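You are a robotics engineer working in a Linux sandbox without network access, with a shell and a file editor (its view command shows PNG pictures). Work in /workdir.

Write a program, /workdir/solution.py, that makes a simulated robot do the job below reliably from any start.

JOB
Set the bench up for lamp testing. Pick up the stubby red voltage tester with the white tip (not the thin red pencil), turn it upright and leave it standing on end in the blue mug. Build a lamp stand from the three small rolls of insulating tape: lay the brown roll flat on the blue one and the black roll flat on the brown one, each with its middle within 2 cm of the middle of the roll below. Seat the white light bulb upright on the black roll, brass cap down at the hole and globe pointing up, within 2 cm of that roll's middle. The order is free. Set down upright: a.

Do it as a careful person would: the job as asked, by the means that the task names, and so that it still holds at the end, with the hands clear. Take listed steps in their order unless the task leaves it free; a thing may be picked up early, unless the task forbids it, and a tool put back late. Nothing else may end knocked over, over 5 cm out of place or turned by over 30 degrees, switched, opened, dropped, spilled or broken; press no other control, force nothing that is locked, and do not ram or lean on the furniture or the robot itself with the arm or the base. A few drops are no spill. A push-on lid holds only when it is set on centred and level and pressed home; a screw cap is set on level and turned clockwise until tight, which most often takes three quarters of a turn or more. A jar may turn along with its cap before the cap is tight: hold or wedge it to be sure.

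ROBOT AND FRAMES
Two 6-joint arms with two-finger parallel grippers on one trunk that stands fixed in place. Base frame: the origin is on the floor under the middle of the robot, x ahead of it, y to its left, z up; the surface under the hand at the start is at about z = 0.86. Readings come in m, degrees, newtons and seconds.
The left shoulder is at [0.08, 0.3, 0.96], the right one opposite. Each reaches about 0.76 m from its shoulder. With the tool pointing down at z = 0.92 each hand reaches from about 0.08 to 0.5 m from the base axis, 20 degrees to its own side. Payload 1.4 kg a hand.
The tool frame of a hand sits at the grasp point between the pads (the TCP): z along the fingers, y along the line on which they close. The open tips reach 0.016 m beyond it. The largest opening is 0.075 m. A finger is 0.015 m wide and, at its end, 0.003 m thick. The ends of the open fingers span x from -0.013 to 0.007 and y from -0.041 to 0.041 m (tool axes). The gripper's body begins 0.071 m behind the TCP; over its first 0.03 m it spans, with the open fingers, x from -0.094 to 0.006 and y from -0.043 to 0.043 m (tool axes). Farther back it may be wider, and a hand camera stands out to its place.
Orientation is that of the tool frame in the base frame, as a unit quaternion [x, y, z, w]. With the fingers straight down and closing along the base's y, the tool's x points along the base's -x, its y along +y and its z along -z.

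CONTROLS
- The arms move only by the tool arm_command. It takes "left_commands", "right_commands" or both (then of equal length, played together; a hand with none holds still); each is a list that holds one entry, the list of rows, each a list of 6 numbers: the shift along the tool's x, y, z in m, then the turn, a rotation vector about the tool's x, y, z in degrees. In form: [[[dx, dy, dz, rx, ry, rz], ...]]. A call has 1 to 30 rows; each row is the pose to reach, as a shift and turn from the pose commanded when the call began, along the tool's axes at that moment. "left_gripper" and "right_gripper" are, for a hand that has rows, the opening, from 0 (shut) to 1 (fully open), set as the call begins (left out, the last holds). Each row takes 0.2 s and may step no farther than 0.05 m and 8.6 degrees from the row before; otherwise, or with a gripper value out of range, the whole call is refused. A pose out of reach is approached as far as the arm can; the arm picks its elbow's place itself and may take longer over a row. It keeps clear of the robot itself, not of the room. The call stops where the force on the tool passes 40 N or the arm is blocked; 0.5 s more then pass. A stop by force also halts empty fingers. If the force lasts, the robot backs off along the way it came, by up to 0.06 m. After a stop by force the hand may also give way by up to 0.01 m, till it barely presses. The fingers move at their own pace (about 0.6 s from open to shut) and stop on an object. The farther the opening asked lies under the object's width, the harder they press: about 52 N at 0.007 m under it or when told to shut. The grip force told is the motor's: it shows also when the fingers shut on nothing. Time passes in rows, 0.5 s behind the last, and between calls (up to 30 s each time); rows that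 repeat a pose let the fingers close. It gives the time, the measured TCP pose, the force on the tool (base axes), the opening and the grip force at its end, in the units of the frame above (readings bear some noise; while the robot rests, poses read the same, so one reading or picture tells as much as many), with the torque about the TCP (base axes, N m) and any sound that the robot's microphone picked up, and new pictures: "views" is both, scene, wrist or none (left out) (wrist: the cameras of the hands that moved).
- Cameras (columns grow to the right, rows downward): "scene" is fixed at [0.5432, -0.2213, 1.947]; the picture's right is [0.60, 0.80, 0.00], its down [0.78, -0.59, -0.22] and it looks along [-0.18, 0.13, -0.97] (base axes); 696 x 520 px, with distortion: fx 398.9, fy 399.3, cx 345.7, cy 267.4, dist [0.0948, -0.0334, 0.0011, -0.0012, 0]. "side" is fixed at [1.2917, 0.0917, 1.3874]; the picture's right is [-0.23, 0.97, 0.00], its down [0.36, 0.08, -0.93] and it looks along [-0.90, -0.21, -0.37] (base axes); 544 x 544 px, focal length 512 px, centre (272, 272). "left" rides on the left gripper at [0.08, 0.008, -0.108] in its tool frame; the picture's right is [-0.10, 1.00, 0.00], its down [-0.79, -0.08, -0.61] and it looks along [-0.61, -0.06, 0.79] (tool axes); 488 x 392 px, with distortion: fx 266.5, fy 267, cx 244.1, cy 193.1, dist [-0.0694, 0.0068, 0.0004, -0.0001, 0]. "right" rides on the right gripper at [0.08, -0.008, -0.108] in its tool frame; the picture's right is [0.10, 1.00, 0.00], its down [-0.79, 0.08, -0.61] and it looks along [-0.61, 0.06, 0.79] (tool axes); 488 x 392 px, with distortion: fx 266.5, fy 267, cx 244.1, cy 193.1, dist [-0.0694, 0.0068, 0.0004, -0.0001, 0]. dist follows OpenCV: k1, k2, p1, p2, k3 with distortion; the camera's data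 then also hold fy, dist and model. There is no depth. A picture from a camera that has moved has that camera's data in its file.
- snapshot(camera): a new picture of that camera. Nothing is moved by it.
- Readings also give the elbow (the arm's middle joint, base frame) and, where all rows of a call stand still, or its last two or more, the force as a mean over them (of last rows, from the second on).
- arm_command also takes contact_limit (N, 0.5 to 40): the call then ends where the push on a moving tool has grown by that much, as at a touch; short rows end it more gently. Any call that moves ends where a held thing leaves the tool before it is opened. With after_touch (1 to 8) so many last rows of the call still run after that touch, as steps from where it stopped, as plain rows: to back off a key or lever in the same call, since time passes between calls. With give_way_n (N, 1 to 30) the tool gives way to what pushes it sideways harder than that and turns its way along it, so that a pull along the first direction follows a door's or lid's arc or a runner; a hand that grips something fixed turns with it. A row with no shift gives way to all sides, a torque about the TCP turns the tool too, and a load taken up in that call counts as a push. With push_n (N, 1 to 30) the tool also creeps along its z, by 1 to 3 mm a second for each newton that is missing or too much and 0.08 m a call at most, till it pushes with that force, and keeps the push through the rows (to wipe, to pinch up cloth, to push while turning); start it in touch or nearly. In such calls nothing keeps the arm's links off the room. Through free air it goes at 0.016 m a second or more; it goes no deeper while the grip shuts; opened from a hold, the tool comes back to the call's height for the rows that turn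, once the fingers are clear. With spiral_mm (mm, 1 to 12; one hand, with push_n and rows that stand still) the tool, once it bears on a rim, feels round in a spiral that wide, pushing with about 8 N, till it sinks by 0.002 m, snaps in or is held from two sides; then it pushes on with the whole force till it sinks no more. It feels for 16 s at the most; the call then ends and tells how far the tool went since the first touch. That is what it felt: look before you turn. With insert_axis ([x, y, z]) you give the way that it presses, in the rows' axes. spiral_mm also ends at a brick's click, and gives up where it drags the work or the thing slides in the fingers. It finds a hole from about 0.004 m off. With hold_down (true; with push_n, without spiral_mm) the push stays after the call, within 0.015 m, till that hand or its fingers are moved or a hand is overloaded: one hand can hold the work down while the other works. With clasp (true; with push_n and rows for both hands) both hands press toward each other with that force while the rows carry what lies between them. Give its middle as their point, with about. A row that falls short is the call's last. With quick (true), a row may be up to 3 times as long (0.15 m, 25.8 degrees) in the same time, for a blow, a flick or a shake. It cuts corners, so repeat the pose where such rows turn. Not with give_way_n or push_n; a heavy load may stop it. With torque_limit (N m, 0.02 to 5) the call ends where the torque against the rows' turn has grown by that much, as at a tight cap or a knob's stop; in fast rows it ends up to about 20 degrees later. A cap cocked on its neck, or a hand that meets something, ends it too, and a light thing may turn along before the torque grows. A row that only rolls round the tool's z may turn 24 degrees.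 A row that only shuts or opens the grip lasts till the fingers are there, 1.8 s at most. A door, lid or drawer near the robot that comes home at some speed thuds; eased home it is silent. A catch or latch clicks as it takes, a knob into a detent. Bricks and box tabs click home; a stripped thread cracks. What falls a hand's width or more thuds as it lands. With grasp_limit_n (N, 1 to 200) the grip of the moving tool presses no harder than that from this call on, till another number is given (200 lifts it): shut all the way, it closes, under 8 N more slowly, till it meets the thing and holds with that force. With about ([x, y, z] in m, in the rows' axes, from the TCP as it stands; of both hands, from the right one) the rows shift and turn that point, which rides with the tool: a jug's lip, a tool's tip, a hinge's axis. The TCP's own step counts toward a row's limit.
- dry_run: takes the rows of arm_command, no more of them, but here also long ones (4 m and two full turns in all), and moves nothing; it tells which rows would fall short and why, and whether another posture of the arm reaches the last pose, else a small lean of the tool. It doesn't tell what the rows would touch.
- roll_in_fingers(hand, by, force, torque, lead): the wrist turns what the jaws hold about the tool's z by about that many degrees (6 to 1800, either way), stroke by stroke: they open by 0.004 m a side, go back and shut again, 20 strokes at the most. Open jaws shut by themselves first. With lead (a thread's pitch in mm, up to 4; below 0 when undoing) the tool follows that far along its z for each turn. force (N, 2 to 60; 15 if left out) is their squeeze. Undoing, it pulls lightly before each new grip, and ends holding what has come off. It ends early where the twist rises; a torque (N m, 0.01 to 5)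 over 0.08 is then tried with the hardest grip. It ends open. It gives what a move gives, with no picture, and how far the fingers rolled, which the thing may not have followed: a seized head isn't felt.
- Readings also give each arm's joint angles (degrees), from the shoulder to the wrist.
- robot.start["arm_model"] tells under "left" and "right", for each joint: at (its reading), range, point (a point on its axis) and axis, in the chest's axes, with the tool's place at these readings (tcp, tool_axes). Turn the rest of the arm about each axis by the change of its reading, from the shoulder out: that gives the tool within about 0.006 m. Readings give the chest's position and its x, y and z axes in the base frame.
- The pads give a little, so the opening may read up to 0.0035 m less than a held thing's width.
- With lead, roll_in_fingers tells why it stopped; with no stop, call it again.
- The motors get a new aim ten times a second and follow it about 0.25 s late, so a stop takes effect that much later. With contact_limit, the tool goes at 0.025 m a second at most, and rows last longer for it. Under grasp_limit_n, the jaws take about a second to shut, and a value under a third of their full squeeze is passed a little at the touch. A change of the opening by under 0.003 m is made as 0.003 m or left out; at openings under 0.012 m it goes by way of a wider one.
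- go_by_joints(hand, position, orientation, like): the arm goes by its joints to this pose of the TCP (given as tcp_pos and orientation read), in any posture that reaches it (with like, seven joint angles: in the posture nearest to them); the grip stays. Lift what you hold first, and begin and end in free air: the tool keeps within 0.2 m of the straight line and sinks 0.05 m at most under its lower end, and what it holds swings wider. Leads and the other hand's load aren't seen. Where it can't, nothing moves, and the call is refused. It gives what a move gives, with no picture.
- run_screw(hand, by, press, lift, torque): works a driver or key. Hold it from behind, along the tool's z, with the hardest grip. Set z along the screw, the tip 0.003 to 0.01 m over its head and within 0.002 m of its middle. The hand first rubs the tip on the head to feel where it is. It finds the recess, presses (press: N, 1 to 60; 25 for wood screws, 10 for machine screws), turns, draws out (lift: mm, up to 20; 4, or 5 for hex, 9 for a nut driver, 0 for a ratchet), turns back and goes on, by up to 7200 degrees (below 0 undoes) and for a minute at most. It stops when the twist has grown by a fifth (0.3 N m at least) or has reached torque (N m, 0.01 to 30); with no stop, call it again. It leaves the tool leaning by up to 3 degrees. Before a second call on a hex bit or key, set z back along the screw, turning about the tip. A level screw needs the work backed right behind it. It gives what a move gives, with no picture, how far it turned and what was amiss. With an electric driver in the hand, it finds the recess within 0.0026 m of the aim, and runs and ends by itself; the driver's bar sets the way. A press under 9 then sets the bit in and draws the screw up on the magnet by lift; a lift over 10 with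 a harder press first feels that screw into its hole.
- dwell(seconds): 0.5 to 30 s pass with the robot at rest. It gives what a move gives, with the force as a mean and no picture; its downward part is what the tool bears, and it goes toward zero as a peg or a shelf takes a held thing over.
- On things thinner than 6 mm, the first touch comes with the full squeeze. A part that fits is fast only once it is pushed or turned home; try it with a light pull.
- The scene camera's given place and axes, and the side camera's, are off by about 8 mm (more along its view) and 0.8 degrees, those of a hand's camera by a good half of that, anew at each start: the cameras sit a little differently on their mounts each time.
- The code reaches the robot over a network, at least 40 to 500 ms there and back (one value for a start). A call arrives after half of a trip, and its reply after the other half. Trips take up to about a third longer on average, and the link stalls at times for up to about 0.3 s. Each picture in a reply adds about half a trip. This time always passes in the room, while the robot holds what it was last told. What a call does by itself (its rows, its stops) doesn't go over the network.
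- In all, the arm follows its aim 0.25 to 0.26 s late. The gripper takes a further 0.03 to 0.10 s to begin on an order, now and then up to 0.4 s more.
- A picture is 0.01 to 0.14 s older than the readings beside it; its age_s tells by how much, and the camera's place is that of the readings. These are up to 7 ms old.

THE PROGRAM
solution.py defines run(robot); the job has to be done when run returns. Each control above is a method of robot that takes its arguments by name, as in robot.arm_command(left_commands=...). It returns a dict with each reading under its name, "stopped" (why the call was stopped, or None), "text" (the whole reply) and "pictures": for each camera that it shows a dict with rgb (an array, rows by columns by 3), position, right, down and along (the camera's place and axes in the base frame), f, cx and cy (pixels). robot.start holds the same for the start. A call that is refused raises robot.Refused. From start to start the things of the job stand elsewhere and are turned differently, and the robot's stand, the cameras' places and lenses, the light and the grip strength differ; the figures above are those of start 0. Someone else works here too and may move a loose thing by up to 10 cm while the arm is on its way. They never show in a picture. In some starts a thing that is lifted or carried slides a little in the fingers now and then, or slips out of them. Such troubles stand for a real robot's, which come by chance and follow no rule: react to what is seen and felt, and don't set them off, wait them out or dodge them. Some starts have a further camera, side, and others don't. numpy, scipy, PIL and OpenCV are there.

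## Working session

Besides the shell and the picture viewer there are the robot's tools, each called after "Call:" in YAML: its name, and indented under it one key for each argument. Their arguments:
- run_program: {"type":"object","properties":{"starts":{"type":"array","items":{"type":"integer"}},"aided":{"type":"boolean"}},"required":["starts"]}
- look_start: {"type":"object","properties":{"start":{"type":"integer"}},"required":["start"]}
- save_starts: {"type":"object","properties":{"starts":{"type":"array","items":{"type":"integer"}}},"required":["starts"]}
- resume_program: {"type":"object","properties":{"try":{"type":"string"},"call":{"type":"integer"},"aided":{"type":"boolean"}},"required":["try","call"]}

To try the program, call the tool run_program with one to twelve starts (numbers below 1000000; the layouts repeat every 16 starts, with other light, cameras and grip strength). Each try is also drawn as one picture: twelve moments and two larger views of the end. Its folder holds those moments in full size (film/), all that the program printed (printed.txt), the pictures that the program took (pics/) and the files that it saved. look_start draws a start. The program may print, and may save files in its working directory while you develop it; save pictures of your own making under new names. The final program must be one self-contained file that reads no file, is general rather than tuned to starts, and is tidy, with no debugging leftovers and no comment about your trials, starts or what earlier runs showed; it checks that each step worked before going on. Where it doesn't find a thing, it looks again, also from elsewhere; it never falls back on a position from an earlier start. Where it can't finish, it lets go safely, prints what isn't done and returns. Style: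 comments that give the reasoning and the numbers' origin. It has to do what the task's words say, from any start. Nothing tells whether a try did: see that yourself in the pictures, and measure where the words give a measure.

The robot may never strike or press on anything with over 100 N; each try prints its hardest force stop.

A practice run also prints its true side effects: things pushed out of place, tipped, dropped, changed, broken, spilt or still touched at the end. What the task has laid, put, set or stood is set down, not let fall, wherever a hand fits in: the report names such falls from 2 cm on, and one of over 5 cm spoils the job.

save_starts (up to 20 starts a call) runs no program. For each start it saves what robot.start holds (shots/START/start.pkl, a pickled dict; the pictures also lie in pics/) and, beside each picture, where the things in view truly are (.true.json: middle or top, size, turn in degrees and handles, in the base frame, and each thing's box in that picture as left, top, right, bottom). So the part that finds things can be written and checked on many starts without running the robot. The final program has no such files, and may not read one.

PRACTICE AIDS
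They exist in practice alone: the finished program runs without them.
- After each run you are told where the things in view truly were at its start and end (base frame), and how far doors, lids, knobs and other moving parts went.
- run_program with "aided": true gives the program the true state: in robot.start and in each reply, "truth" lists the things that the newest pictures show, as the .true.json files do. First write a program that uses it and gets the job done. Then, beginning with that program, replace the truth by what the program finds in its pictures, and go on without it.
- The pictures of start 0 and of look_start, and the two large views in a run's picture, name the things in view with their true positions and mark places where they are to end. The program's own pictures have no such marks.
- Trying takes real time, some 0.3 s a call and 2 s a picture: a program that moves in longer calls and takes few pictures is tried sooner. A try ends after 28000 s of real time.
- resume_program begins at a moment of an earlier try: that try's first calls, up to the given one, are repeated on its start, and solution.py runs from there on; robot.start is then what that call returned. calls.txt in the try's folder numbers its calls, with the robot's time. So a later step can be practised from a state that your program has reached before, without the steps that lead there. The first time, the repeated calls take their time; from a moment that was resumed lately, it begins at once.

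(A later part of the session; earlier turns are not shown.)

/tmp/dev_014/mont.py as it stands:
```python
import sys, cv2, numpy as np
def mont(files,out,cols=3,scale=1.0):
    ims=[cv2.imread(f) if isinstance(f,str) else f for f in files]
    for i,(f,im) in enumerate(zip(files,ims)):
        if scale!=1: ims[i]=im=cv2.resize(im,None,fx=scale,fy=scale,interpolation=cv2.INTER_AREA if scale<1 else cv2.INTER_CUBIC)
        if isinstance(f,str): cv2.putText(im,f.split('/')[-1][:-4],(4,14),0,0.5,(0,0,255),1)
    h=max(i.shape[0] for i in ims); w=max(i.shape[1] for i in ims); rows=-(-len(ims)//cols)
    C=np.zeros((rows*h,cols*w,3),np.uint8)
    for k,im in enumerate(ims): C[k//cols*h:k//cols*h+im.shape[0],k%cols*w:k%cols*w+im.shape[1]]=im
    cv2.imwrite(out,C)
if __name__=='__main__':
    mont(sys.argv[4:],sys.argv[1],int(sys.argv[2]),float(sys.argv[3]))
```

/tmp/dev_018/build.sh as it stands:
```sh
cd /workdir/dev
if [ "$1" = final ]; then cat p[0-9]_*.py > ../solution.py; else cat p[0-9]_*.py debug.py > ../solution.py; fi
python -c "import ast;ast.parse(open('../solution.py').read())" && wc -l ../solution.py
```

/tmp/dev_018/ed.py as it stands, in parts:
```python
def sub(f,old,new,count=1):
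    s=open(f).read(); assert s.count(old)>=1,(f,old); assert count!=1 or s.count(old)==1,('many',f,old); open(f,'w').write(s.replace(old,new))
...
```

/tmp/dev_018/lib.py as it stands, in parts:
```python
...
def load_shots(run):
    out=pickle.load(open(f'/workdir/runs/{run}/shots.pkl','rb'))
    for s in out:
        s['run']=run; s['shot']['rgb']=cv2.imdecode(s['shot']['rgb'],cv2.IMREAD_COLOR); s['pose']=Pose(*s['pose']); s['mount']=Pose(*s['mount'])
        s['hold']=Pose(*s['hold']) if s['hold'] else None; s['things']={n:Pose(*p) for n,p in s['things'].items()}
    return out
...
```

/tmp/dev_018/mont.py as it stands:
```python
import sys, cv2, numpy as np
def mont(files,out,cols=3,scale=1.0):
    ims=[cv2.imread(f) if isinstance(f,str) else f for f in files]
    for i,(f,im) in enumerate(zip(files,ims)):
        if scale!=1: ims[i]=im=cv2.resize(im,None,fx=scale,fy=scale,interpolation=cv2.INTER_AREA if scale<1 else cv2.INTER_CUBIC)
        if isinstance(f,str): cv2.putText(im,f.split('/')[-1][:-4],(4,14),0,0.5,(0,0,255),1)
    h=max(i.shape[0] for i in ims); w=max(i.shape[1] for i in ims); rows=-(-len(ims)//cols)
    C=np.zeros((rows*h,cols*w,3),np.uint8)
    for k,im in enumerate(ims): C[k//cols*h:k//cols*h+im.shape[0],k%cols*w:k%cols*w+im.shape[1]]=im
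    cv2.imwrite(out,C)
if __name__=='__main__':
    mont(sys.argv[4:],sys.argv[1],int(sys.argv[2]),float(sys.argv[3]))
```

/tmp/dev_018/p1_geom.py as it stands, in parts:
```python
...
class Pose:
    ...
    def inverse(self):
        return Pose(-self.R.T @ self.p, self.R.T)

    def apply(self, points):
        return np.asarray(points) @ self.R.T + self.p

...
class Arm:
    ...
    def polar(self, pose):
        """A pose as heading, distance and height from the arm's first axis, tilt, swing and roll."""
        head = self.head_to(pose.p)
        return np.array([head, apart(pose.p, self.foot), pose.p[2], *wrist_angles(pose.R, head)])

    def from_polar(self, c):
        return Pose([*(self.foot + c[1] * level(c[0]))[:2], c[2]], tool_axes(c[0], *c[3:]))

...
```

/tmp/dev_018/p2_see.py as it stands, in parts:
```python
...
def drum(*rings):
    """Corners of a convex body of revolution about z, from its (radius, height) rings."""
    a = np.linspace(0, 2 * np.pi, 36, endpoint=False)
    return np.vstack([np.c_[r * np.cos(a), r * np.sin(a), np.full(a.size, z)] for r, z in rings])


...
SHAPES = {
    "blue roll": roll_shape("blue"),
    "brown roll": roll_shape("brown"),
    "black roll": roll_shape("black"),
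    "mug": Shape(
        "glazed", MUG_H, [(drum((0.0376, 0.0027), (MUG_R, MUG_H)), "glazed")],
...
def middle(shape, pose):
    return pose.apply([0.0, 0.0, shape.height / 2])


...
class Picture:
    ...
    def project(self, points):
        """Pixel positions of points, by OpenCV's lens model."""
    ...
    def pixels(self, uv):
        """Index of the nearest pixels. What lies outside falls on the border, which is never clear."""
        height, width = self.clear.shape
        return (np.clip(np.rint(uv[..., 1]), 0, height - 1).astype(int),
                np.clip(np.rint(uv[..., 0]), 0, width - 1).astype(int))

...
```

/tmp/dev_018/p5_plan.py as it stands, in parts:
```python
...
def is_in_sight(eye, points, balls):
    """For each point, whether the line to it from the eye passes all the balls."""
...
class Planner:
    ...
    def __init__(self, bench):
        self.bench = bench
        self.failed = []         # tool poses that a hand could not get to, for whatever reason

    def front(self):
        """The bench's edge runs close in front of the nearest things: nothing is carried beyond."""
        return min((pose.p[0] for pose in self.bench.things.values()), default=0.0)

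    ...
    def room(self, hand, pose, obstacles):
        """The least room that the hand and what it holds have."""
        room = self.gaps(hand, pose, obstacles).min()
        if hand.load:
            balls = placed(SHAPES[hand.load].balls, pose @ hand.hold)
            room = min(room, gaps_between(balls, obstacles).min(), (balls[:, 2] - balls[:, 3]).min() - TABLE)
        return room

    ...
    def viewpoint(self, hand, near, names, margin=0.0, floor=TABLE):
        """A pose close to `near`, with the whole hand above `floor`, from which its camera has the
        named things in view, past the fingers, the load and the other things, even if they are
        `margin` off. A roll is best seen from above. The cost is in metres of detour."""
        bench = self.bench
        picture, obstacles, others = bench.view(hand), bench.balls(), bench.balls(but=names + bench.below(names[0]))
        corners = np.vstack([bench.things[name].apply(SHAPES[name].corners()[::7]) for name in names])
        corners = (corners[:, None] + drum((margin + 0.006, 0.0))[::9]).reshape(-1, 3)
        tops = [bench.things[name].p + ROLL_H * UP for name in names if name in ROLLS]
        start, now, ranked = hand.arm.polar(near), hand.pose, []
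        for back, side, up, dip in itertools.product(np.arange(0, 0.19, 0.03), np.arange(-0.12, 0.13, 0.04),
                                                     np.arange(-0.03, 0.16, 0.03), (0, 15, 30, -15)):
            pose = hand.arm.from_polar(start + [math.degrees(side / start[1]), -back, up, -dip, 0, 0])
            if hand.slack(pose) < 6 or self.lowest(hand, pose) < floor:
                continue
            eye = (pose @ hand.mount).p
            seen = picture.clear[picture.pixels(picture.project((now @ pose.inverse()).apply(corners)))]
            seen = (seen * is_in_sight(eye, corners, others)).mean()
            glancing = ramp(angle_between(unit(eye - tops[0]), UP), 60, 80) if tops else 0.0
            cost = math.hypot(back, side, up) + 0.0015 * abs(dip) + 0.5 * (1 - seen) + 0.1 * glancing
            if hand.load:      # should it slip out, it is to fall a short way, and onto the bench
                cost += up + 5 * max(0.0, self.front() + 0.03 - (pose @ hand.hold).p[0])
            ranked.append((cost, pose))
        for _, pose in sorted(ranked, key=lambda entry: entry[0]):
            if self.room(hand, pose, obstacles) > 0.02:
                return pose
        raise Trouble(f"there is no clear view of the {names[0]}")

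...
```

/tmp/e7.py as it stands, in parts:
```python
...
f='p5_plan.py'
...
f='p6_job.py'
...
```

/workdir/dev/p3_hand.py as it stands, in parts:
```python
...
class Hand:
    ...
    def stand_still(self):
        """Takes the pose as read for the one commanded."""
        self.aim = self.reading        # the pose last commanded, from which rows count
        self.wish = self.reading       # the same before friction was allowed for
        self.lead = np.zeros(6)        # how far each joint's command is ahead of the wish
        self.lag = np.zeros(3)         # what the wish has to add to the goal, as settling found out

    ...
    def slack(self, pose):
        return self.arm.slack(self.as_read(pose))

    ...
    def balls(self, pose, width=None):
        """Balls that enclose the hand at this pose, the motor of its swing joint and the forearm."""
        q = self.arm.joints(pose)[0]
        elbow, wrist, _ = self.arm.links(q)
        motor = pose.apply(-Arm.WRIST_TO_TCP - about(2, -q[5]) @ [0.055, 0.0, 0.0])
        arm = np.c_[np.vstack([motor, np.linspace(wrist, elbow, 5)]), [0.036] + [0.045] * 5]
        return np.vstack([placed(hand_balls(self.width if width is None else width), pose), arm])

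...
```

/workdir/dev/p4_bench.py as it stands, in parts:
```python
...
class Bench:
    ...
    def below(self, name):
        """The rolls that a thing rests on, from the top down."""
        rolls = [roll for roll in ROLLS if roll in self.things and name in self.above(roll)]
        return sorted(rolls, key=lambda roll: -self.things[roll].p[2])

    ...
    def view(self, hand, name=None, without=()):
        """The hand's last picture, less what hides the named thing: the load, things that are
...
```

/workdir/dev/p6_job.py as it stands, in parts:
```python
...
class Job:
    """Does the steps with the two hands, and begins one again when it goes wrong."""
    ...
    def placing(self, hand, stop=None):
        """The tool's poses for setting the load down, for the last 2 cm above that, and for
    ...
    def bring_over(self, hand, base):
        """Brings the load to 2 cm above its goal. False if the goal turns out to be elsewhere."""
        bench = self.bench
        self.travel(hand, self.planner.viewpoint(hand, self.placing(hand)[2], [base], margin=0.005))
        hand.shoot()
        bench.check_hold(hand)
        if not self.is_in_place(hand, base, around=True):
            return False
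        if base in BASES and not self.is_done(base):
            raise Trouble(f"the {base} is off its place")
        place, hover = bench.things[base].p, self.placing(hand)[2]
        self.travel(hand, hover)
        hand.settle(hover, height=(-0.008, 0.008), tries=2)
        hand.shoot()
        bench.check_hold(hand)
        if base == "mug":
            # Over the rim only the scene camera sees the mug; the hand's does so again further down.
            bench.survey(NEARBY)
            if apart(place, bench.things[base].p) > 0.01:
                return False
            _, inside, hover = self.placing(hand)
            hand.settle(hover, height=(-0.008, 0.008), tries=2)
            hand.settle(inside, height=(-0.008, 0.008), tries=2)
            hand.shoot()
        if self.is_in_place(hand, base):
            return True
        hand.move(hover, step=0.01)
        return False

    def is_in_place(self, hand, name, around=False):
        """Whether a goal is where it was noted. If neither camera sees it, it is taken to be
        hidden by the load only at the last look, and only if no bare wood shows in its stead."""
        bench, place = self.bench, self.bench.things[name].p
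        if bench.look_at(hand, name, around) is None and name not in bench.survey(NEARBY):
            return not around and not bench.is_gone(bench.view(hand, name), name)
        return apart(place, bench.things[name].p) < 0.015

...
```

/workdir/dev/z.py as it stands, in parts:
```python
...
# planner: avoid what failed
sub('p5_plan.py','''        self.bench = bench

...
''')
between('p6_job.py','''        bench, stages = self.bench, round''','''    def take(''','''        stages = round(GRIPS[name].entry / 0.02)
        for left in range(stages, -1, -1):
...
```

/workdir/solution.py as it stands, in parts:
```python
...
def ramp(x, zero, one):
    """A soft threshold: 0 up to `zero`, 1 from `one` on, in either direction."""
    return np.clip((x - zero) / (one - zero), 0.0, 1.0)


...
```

```bash
cd /workdir/dev; cat > t_view.py <<'E'
from lib import *
class R: pass
st=pickle.load(open(sorted(glob.glob('/workdir/shots/*/start.pkl'))[0],'rb'))
def setup(s):
    r=R(); r.start=st; job=Job(r); B=job.bench; B.things=dict(s['things']); h=[x for x in job.hands if x.name==s['hand']][0]
    h.reading=s['pose']; h.shot=s['shot']; h.mount=s['mount']; h.width=s['width']; h.load=s['load']; h.hold=s['hold']; h.stand_still()
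    return job,B,h
def cands(job,hand,near,names,margin,dips):
    self=job.planner; bench=job.bench
    picture, obstacles, others = bench.view(hand), bench.balls(), bench.balls(but=names + bench.below(names[0]))
    corners = np.vstack([bench.things[name].apply(SHAPES[name].corners()[::7]) for name in names])
    corners = (corners[:, None] + drum((margin + 0.006, 0.0))[::9]).reshape(-1, 3)
    start, now, ranked = hand.arm.polar(near), hand.pose, []
    for back, side, up, dip in itertools.product(np.arange(0, 0.19, 0.03), np.arange(-0.12, 0.13, 0.04),np.arange(-0.03, 0.16, 0.03), dips):
        pose = hand.arm.from_polar(start + [math.degrees(side / start[1]), -back, up, -dip, 0, 0])
        if hand.slack(pose) < 6: continue
        eye = (pose @ hand.mount).p
        seen = picture.clear[picture.pixels(picture.project((now @ pose.inverse()).apply(corners)))]
        seen = (seen * is_in_sight(eye, corners, others)).mean()
        fr=5 * max(0.0, self.front() + 0.03 - (pose @ hand.hold).p[0])
        cost = math.hypot(back, side, up) + 0.0015 * abs(dip) + 0.5 * (1 - seen)+up+fr
        ranked.append((cost,seen,back,side,up,dip,fr,pose))
    out=[]
    for e in sorted(ranked,key=lambda e:e[0]):
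        if self.room(hand,e[-1],obstacles)>0.02: out.append(e[:-1])
        if len(out)>3: break
    return out
if __name__=='__main__':
  for run in sys.argv[1:]:
    for s in [s for s in load_shots(run) if s['tag']=='hold' and s['load']=='tester'][:1]:
        job,B,h=setup(s)
        try: near=job.placing(h)[2]
        except Trouble: continue
        print(run,'front %.3f'%job.planner.front(),B.things['mug'].p*1000)
        for dips in ((0,15,30,-15),(0,15,30,45,60,-15)):
            print('   ',*['c%.2f seen%.2f b%.2f s%.2f u%.2f d%d f%.2f |'%e for e in cands(job,h,near,['mug'],0.005,dips)[:3]])
E
python t_view.py 021_start204 017_start92 021_start207 016_start80 021_start203 021_start202 021_start205
```

```text
021_start204 front 0.413 [491.3 120.5 860. ]
    c0.50 seen0.00 b0.00 s0.00 u0.00 d0 f0.00 | c0.51 seen0.18 b0.00 s0.08 u-0.03 d30 f0.00 | c0.52 seen0.09 b0.00 s0.04 u-0.03 d30 f0.00 |
    c0.47 seen0.77 b0.03 s0.08 u-0.03 d60 f0.21 | c0.49 seen0.75 b0.03 s0.12 u-0.03 d60 f0.18 | c0.50 seen0.00 b0.00 s0.00 u0.00 d0 f0.00 |
017_start92 front 0.425 [505.3 108.7 860. ]
    c0.45 seen0.34 b0.03 s0.08 u-0.03 d30 f0.02 | c0.48 seen0.32 b0.06 s0.08 u-0.03 d15 f0.04 | c0.49 seen0.18 b0.03 s0.08 u-0.03 d15 f0.00 |
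    c0.45 seen0.34 b0.03 s0.08 u-0.03 d30 f0.02 | c0.48 seen0.30 b0.00 s0.08 u-0.03 d45 f0.00 | c0.48 seen0.55 b0.03 s0.08 u-0.03 d45 f0.12 |
021_start203 front 0.410 [570.7 129.1 860. ]
    c0.09 seen1.00 b0.00 s0.12 u-0.03 d0 f0.00 | c0.11 seen0.98 b0.09 s0.04 u-0.03 d15 f0.00 | c0.11 seen0.95 b0.09 s0.00 u-0.03 d15 f0.00 |
    c0.09 seen1.00 b0.00 s0.12 u-0.03 d0 f0.00 | c0.11 seen0.98 b0.09 s0.04 u-0.03 d15 f0.00 | c0.11 seen0.95 b0.09 s0.00 u-0.03 d15 f0.00 |
021_start202 front 0.427 [681.9  46.2 860. ]
    c0.22 seen0.95 b0.18 s-0.04 u-0.03 d30 f0.00 | c0.23 seen0.95 b0.15 s0.12 u-0.03 d30 f0.00 | c0.25 seen0.84 b0.15 s-0.04 u-0.03 d30 f0.00 |
    c0.22 seen0.95 b0.15 s-0.04 u-0.03 d45 f0.00 | c0.22 seen0.95 b0.18 s-0.04 u-0.03 d30 f0.00 | c0.23 seen0.95 b0.15 s0.12 u-0.03 d30 f0.00 |
```

```bash
cd /workdir/dev; cat > t_view2.py <<'E'
from t_view import *
def best(job,hand,near,names,margin,new,w=0.5):
    self=job.planner; bench=job.bench
    picture, obstacles, others = bench.view(hand), bench.balls(), bench.balls(but=names + bench.below(names[0]))
    corners = np.vstack([bench.things[name].apply(SHAPES[name].corners()[::7]) for name in names])
    corners = (corners[:, None] + drum((margin + 0.006, 0.0))[::9]).reshape(-1, 3)
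    start, now, ranked = hand.arm.polar(near), hand.pose, []
    dips=np.arange(-15,max(31,start[3]-20),15) if new else (0,15,30,-15)
    for back, side, up, dip in itertools.product(np.arange(0, 0.19, 0.03), np.arange(-0.12, 0.13, 0.04),np.arange(-0.03, 0.16, 0.03), dips):
        pose = hand.arm.from_polar(start + [math.degrees(side / start[1]), -back, up, -dip, 0, 0])
        if hand.slack(pose) < 6: continue
        eye = (pose @ hand.mount).p
        seen = picture.clear[picture.pixels(picture.project((now @ pose.inverse()).apply(corners)))]
        seen = (seen * is_in_sight(eye, corners, others)).mean()
        x=middle(SHAPES[hand.load],pose@hand.hold)[0] if new else (pose @ hand.hold).p[0]
        fr=5 * max(0.0, self.front() + 0.03 - x)
        cost = math.hypot(back, side, up) + 0.0015 * abs(dip) + w * (1 - seen)+up+fr
        ranked.append((cost,seen,back,side,up,dip,x,pose))
    for e in sorted(ranked,key=lambda e:e[0]):
        if self.room(hand,e[-1],obstacles)>0.02: return e[:-1]
def one(run):
    S=load_shots(run)
    # the hold measured after the last pick-up before the first look at the mug
    k=[i for i,s in enumerate(S) if s['tag']=='look' and s['name']=='mug']
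    if not k: return ''
    H=[s for s in S[:k[0]] if s['tag']=='hold' and s['load']=='tester']
    s=H[-2] if len(H)>1 else H[-1]
    job,B,h=setup(s)
    try: near=job.placing(h)[2]
    except Trouble: return ''
    return ' '.join([run[4:],'front %.2f'%job.planner.front()]+['c%.2f seen%.2f b%.2f s%.2f u%.2f d%d x%.2f |'%best(job,h,near,['mug'],0.005,new) for new in (0,1)])
from multiprocessing import Pool
if __name__=='__main__':
    runs=[os.path.basename(os.path.dirname(f)) for f in sorted(glob.glob('/workdir/runs/0[12]*/shots.pkl')) if int(f.split('/')[-2][:3])>=16]
    with Pool(4) as p:
        for l in p.imap(one,runs): print(l)
E
nproc; OMP_NUM_THREADS=1 python t_view2.py
```

```text
2
start80 front 0.44 c0.37 seen0.66 b0.06 s0.08 u-0.03 d30 x0.46 | c0.18 seen0.93 b0.06 s0.08 u-0.03 d45 x0.49 |
start81 front 0.44 c0.32 seen0.70 b0.09 s0.12 u-0.03 d30 x0.49 | c0.17 seen0.93 b0.09 s-0.04 u-0.03 d45 x0.48 |
start83 front 0.49 c0.21 seen1.00 b0.15 s0.12 u-0.03 d30 x0.57 | c0.21 seen1.00 b0.15 s0.12 u-0.03 d30 x0.60 |
start84 front 0.37 c0.34 seen0.70 b0.12 s0.12 u-0.03 d30 x0.42 | c0.18 seen1.00 b0.09 s-0.08 u-0.03 d60 x0.45 |
start85 front 0.44 c0.21 seen0.95 b0.12 s0.12 u-0.03 d30 x0.49 | c0.21 seen1.00 b0.15 s0.12 u-0.03 d30 x0.51 |
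start86 front 0.45 c0.23 seen1.00 b0.18 s0.12 u-0.03 d30 x0.49 | c0.23 seen0.98 b0.18 s-0.08 u-0.03 d30 x0.49 |
start87 front 0.44 c0.28 seen0.82 b0.12 s0.12 u-0.03 d30 x0.48 | c0.21 seen1.00 b0.12 s0.12 u-0.03 d45 x0.52 |
start88 front 0.47 c0.23 seen0.95 b0.15 s0.12 u-0.03 d30 x0.54 | c0.23 seen0.95 b0.15 s0.12 u-0.03 d30 x0.57 |
start89 front 0.40 c0.19 seen1.00 b0.12 s0.12 u-0.03 d30 x0.52 | c0.19 seen1.00 b0.12 s0.12 u-0.03 d30 x0.56 |
start90 front 0.42 c0.20 seen0.95 b0.15 s-0.04 u-0.03 d30 x0.48 | c0.20 seen0.95 b0.15 s-0.04 u-0.03 d30 x0.50 |
start91 front 0.41 c0.25 seen0.84 b0.09 s0.12 u-0.03 d30 x0.46 | c0.16 seen1.00 b0.09 s-0.08 u-0.03 d45 x0.45 |
start98 front 0.48 c0.09 seen0.93 b0.03 s0.08 u-0.03 d0 x0.57 | c0.09 seen0.93 b0.03 s0.08 u-0.03 d0 x0.56 |
start114 front 0.47 c0.11 seen0.98 b0.00 s-0.12 u-0.03 d0 x0.51 | c0.11 seen0.98 b0.00 s-0.12 u-0.03 d0 x0.50 |
start130 front 0.48 c0.08 seen0.95 b0.00 s0.08 u-0.03 d0 x0.61 | c0.08 seen0.95 b0.00 s0.08 u-0.03 d0 x0.59 |
start81 front 0.42 c0.38 seen0.61 b0.12 s0.12 u-0.03 d30 x0.46 | c0.21 seen1.00 b0.12 s0.12 u-0.03 d45 x0.49 |
start92 front 0.43 c0.45 seen0.34 b0.03 s0.08 u-0.03 d30 x0.45 | c0.17 seen1.00 b0.06 s0.08 u-0.03 d60 x0.45 |
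start93 front 0.34 c0.19 seen1.00 b0.15 s-0.08 u-0.03 d30 x0.38 | c0.19 seen1.00 b0.15 s-0.08 u-0.03 d30 x0.41 |
start94 front 0.40 c0.19 seen1.00 b0.12 s0.12 u-0.03 d30 x0.50 | c0.19 seen1.00 b0.12 s0.12 u-0.03 d30 x0.55 |
start95 front 0.39 c0.34 seen0.73 b0.09 s0.12 u-0.03 d30 x0.41 | c0.19 seen1.00 b0.09 s0.12 u-0.03 d45 x0.45 |
start97 front 0.41 c0.35 seen0.68 b0.12 s0.12 u-0.03 d30 x0.45 | c0.22 seen0.89 b0.12 s-0.04 u-0.03 d45 x0.44 |
start110 front 0.44 c0.19 seen1.00 b0.15 s0.12 u-0.03 d15 x0.49 | c0.16 seen1.00 b0.12 s-0.08 u-0.03 d30 x0.49 |
start112 front 0.41 c0.35 seen0.68 b0.06 s0.08 u-0.03 d30 x0.43 | c0.16 seen0.95 b0.06 s0.08 u-0.03 d45 x0.47 |
start126 front 0.45 c0.19 seen1.00 b0.12 s0.12 u-0.03 d30 x0.50 | c0.19 seen1.00 b0.12 s0.12 u-0.03 d30 x0.53 |
start128 front 0.45 c0.36 seen0.73 b0.06 s0.08 u-0.03 d30 x0.46 | c0.16 seen0.95 b0.06 s0.08 u-0.03 d45 x0.50 |
start146 front 0.50 c0.10 seen1.00 b0.03 s0.12 u-0.03 d0 x0.60 | c0.10 seen1.00 b0.03 s0.12 u-0.03 d0 x0.59 |
start162 front 0.49 c0.10 seen1.00 b0.06 s0.08 u-0.03 d15 x0.53 | c0.10 seen1.00 b0.06 s0.08 u-0.03 d15 x0.53 |
start1702 front 0.45 c0.34 seen0.66 b0.15 s-0.04 u-0.03 d30 x0.48 | c0.24 seen0.98 b0.18 s-0.04 u-0.03 d45 x0.49 |
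start1770 front 0.44 c0.21 seen1.00 b0.15 s0.12 u-0.03 d30 x0.53 | c0.21 seen1.00 b0.15 s0.12 u-0.03 d30 x0.56 |
start1702 front 0.45 c0.23 seen1.00 b0.18 s0.12 u-0.03 d30 x0.49 | c0.23 seen1.00 b0.18 s0.12 u-0.03 d30 x0.53 |
start1770 front 0.44 c0.21 seen1.00 b0.15 s0.12 u-0.03 d30 x0.53 | c0.21 seen1.00 b0.15 s0.12 u-0.03 d30 x0.56 |
start201 front 0.42 c0.21 seen0.95 b0.12 s0.12 u-0.03 d30 x0.53 | c0.21 seen0.95 b0.12 s0.12 u-0.03 d30 x0.58 |
start202 front 0.43 c0.22 seen0.95 b0.18 s-0.04 u-0.03 d30 x0.46 | c0.21 seen1.00 b0.15 s-0.08 u-0.03 d45 x0.49 |
start203 front 0.41 c0.09 seen1.00 b0.00 s0.12 u-0.03 d0 x0.60 | c0.09 seen1.00 b0.00 s0.12 u-0.03 d0 x0.59 |
start204 front 0.41 c0.50 seen0.00 b0.00 s0.00 u0.00 d0 x0.49 | c0.21 seen0.98 b0.06 s0.12 u-0.03 d60 x0.45 |
start205 front 0.38 c0.20 seen0.98 b0.12 s0.12 u-0.03 d30 x0.47 | c0.20 seen0.98 b0.12 s0.12 u-0.03 d30 x0.51 |
start206 front 0.43 c0.19 seen1.00 b0.15 s0.12 u-0.03 d15 x0.48 | c0.16 seen1.00 b0.12 s-0.08 u-0.03 d30 x0.48 |
start207 front 0.37 c0.34 seen0.59 b0.09 s0.08 u-0.03 d30 x0.40 | c0.19 seen1.00 b0.09 s0.12 u-0.03 d45 x0.44 |
start210 front 0.49 c0.09 seen1.00 b0.00 s-0.12 u-0.03 d0 x0.54 | c0.10 seen1.00 b0.00 s-0.12 u-0.03 d0 x0.52 |
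```

```bash
cd /workdir/dev; cat ed.py; python - <<'E'
from ed import *
sub('p5_plan.py','''        self.failed = []         # tool poses that a hand could not get to, for whatever reason
''','''        self.failed = []         # tool poses that a hand could not get to, for whatever reason
        self.blind = []          # places from which a hand did not see what it expected
''')
sub('p5_plan.py','''        start, now, ranked = hand.arm.polar(near), hand.pose, []
        for back, side, up, dip in itertools.product(np.arange(0, 0.19, 0.03), np.arange(-0.12, 0.13, 0.04),
                                                     np.arange(-0.03, 0.16, 0.03), (0, 15, 30, -15)):
''','''        start, now, ranked = hand.arm.polar(near), hand.pose, []
        dips = np.arange(-15, max(31, start[3] - 20), 15)      # a level hand may have to dip far to see the bench
        for back, side, up, dip in itertools.product(np.arange(0, 0.19, 0.03), np.arange(-0.12, 0.13, 0.04),
                                                     np.arange(-0.03, 0.16, 0.03), dips):
''')
sub('p5_plan.py','''            cost = math.hypot(back, side, up) + 0.0015 * abs(dip) + 0.5 * (1 - seen) + 0.1 * glancing
            if hand.load:      # should it slip out, it is to fall a short way, and onto the bench
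                cost += up + 5 * max(0.0, self.front() + 0.03 - (pose @ hand.hold).p[0])
''','''            cost = math.hypot(back, side, up) + 0.0015 * abs(dip) + 0.5 * (1 - seen) + 0.1 * glancing
            cost += sum(0.5 * ramp(np.linalg.norm(pose.p - place), 0.06, 0.0) for place in self.blind)
            if hand.load:      # should it slip out, it is to fall a short way, and onto the bench
                cost += up + 5 * max(0.0, self.front() + 0.04 - middle(SHAPES[hand.load], pose @ hand.hold)[0])
''')
sub('p6_job.py','''        if not self.is_in_place(hand, base, around=True):
            return False
''','''        if not self.is_in_place(hand, base, around=True):
            self.planner.blind.append(hand.pose.p)
            return False
''')
E
sh build.sh; awk 'length>120' ../solution.py | head -3 | cut -c1-80
```

```text
def sub(f,old,new,count=1):
    s=open(f).read(); assert s.count(old)>=1,(f,old); assert count!=1 or s.count(old)==1,('many',f,old); open(f,'w').write(s.replace(old,new))
def between(f,a,b,new):
    s=open(f).read(); i=s.index(a); j=s.index(b,i) if b else len(s); open(f,'w').write(s[:i]+new+s[j:])
1886 ../solution.py
                if k not in _S['truth']: _S['truth'][k]=1; _log('      TRUTH',n[
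    im=cv2.resize(im,(366,294),interpolation=cv2.INTER_AREA); cv2.putText(im,f"{
def _items(b,h): return [(n,h.pose@h.hold if n==h.load else p,(0,255,255) if n==
```

```bash
cd /workdir; for r in runs/021_*; do echo "== $r"; grep -a -B6 "TROUBLE" $r/log.txt | grep -a "TRUTH\|TROUBLE\|look" | cut -c1-150 | tail -12; done 2>&1 | grep -v "look mug moved None" | head -120; python dev/t_entry.py 021
```

```text
== runs/021_start1702
[150 270]       TRUTH lamp ma [0.726, -0.258, 0.923] yaw 95.0 tilt 1 [0.875, 0.97]
[152 274]       TRUTH lamp ma [0.598, -0.206, 0.907] yaw 102.0 tilt 0 [0.86, 0.953]
[153 274]       TRUTH lamp ma [0.598, -0.206, 0.906] yaw 102.0 tilt 0 [0.86, 0.953]
[153 274] TROUBLE the bulb slipped out of the fingers
== runs/021_start1770
== runs/021_start201
[8 38] look tester moved 1.2 at [585.4 150.1 870. ] rel [-176.7  -31.6  133.9] shift [ 5.2 12.5  0.6] twist [-0.5  2.6 -0.7] scores  tes:0.80 bla:0.82
[9 52]       TRUTH voltage [0.471, 0.073, 0.87] yaw -171.0 tilt 0 [0.86, 0.88]
[11 54] look tester moved None at [585.4 150.1 870. ] rel [-132.4    0.3   50.1] shift [ 5.2 12.8  0.2] twist [-0.5  2.6 -0.7] scores  tes:0.00
[11 54] TROUBLE the tester has moved
== runs/021_start202
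== runs/021_start203
[79 165] look black roll moved 0.4 at [411.2 -19.6 860. ] rel [-6.9 -0.8 59. ] shift [-12.    0.3   2.4] twist [ 0.5 -1.8  3.2] scores  bla:0.89 bro:0
[80 167]       TRUTH roll of [0.449, 0.033, 0.869] yaw -156.0 tilt 0 [0.86, 0.879]
[82 169] look black roll moved None at [411.2 -19.6 860. ] rel [-0.3  0.5 38. ] shift [-12.    0.3   2.4] twist [ 0.5 -1.8  3.2] scores  bla:0.00
[82 169] TROUBLE the black roll has moved
== runs/021_start204
[16 40] look tester moved 0.3 at [411.9 328.6 870. ] rel [85.7 -0.1 24.4] shift [-1.5 14.8 -0.9] twist [-0.7 -2.  -0.2] scores  tes:0.64 mug:0.51
[18 42] look tester moved 0.1 at [411.9 328.7 870. ] rel [102.    0.1  10.2] shift [-1.4 14.8 -1. ] twist [-0.6 -2.1 -0.2] scores  tes:0.60 mug:0.28
[20 47]       TRUTH voltage [0.475, 0.273, 0.87] yaw -32.0 tilt 0 [0.86, 0.88]
[21 48] TROUBLE the tester slipped out of the fingers
[58 108]       TRUTH voltage [0.5, 0.101, 1.05] yaw -20.0 tilt 82 [0.975, 1.126]
[59 108] TROUBLE the mug is not found, or keeps moving
[96 178] TROUBLE the mug is not found, or keeps moving
== runs/021_start205
[8 39] look tester moved 0.4 at [427.2 158.2 870. ] rel [ 40.5  26.8 112.8] shift [-10.1  -5.6  -5.6] twist [ 0.2  0.5 -0.6] scores  tes:0.79
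[9 53]       TRUTH voltage [0.541, 0.108, 0.87] yaw -55.0 tilt 0 [0.86, 0.88]
[12 56] look tester moved None at [427.2 158.2 870. ] rel [ 50.5 -48.6  36.2] shift [-9.5 -5.9 -5.1] twist [ 0.2  0.5 -0.6] scores  tes:0.00
[12 56] TROUBLE the tester has moved
[97 247]       TRUTH roll of [0.462, -0.407, 0.897] yaw 103.0 tilt 1 [0.887, 0.907]
[100 252]       TRUTH roll of [0.519, -0.36, 0.869] yaw 117.0 tilt 0 [0.86, 0.879]
[101 254] TROUBLE the brown roll slipped out of the fingers
== runs/021_start206
[45 97]       TRUTH roll of [0.535, -0.28, 0.87] yaw 63.0 tilt 0 [0.86, 0.879]
[46 98]       TRUTH roll of [0.518, -0.299, 0.869] yaw 63.0 tilt 0 [0.86, 0.879]
[47 99] look brown roll moved None at [ 576.1 -219.9  860. ] rel [-11.6   0.5  59.3] shift [-9.8  6.5  0.8] twist [-0.4 -1.1  1.5] scores  bro:0.00
[47 99] TROUBLE the brown roll has moved
== runs/021_start207
[99 206] look brown roll moved 1.3 at [ 378.8 -215.2  860. ] rel [ 37.6   9.1 165.8] shift [-18.7 -16.4  10.1] twist [-0.4 -2.8 -0.6] scores  bro:0.97
[100 209]       TRUTH roll of [0.407, -0.135, 0.869] yaw 74.0 tilt 0 [0.86, 0.879]
[102 211] look brown roll moved None at [ 378.8 -215.2  860. ] rel [ 6.3 -0.6 58.1] shift [-18.6 -16.4   9.9] twist [-0.4 -2.8 -0.6] scores  bro:0.00
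[102 211] TROUBLE the brown roll has moved
== runs/021_start210
[45 114] look brown roll moved 0.8 at [ 601.1 -210.7  860. ] rel [ 37.7 -14.8 162.5] shift [ 3.  12.   4.7] twist [-0.4 -1.1  0.7] scores  bro:0.97 bl
[46 118]       TRUTH roll of [0.644, -0.211, 0.869] yaw -48.0 tilt 0 [0.86, 0.879]
[49 121] look brown roll moved 51.4 at [ 651.2 -199.3  860. ] rel [-28.    1.1  92. ] shift [ 3.5 13.2  4.7] twist [-0.7 -0.6  0.8] scores  bro:0.97 b
[49 121] TROUBLE the brown roll has moved
021_start204 out -0 side -9 dist 213 [145.8 -81.9 132.4] 0.41
021_start207 out 5 side -4 dist 230 [ 80.5 -74.  201.9] 0.67
021_start205 out 2 side -5 dist 244 [  45.7 -118.8  208.6] 0.98
021_start1702 out 2 side -5 dist 282 [  25.3 -117.2  255. ] 0.74
021_start202 out -1 side -4 dist 291 [ 16.7  92.9 275.5] 0.69
021_start210 out -2 side -2 dist 224 [-94.3  64.7 192.7] 0.66
021_start203 out -2 side 2 dist 249 [-108.5   74.   211.9] 0.82
021_start206 out -2 side 2 dist 270 [  39.3 -120.3  239. ] 0.92
021_start201 out 1 side 2 dist 248 [ 56.9 -97.5 220.7] 0.85
021_start1770 out -0 side -1 dist 286 [  50.8 -122.   253.7] 0.70
10 mean [ 0.3 -2.5] sd [2.3 3.5]
```

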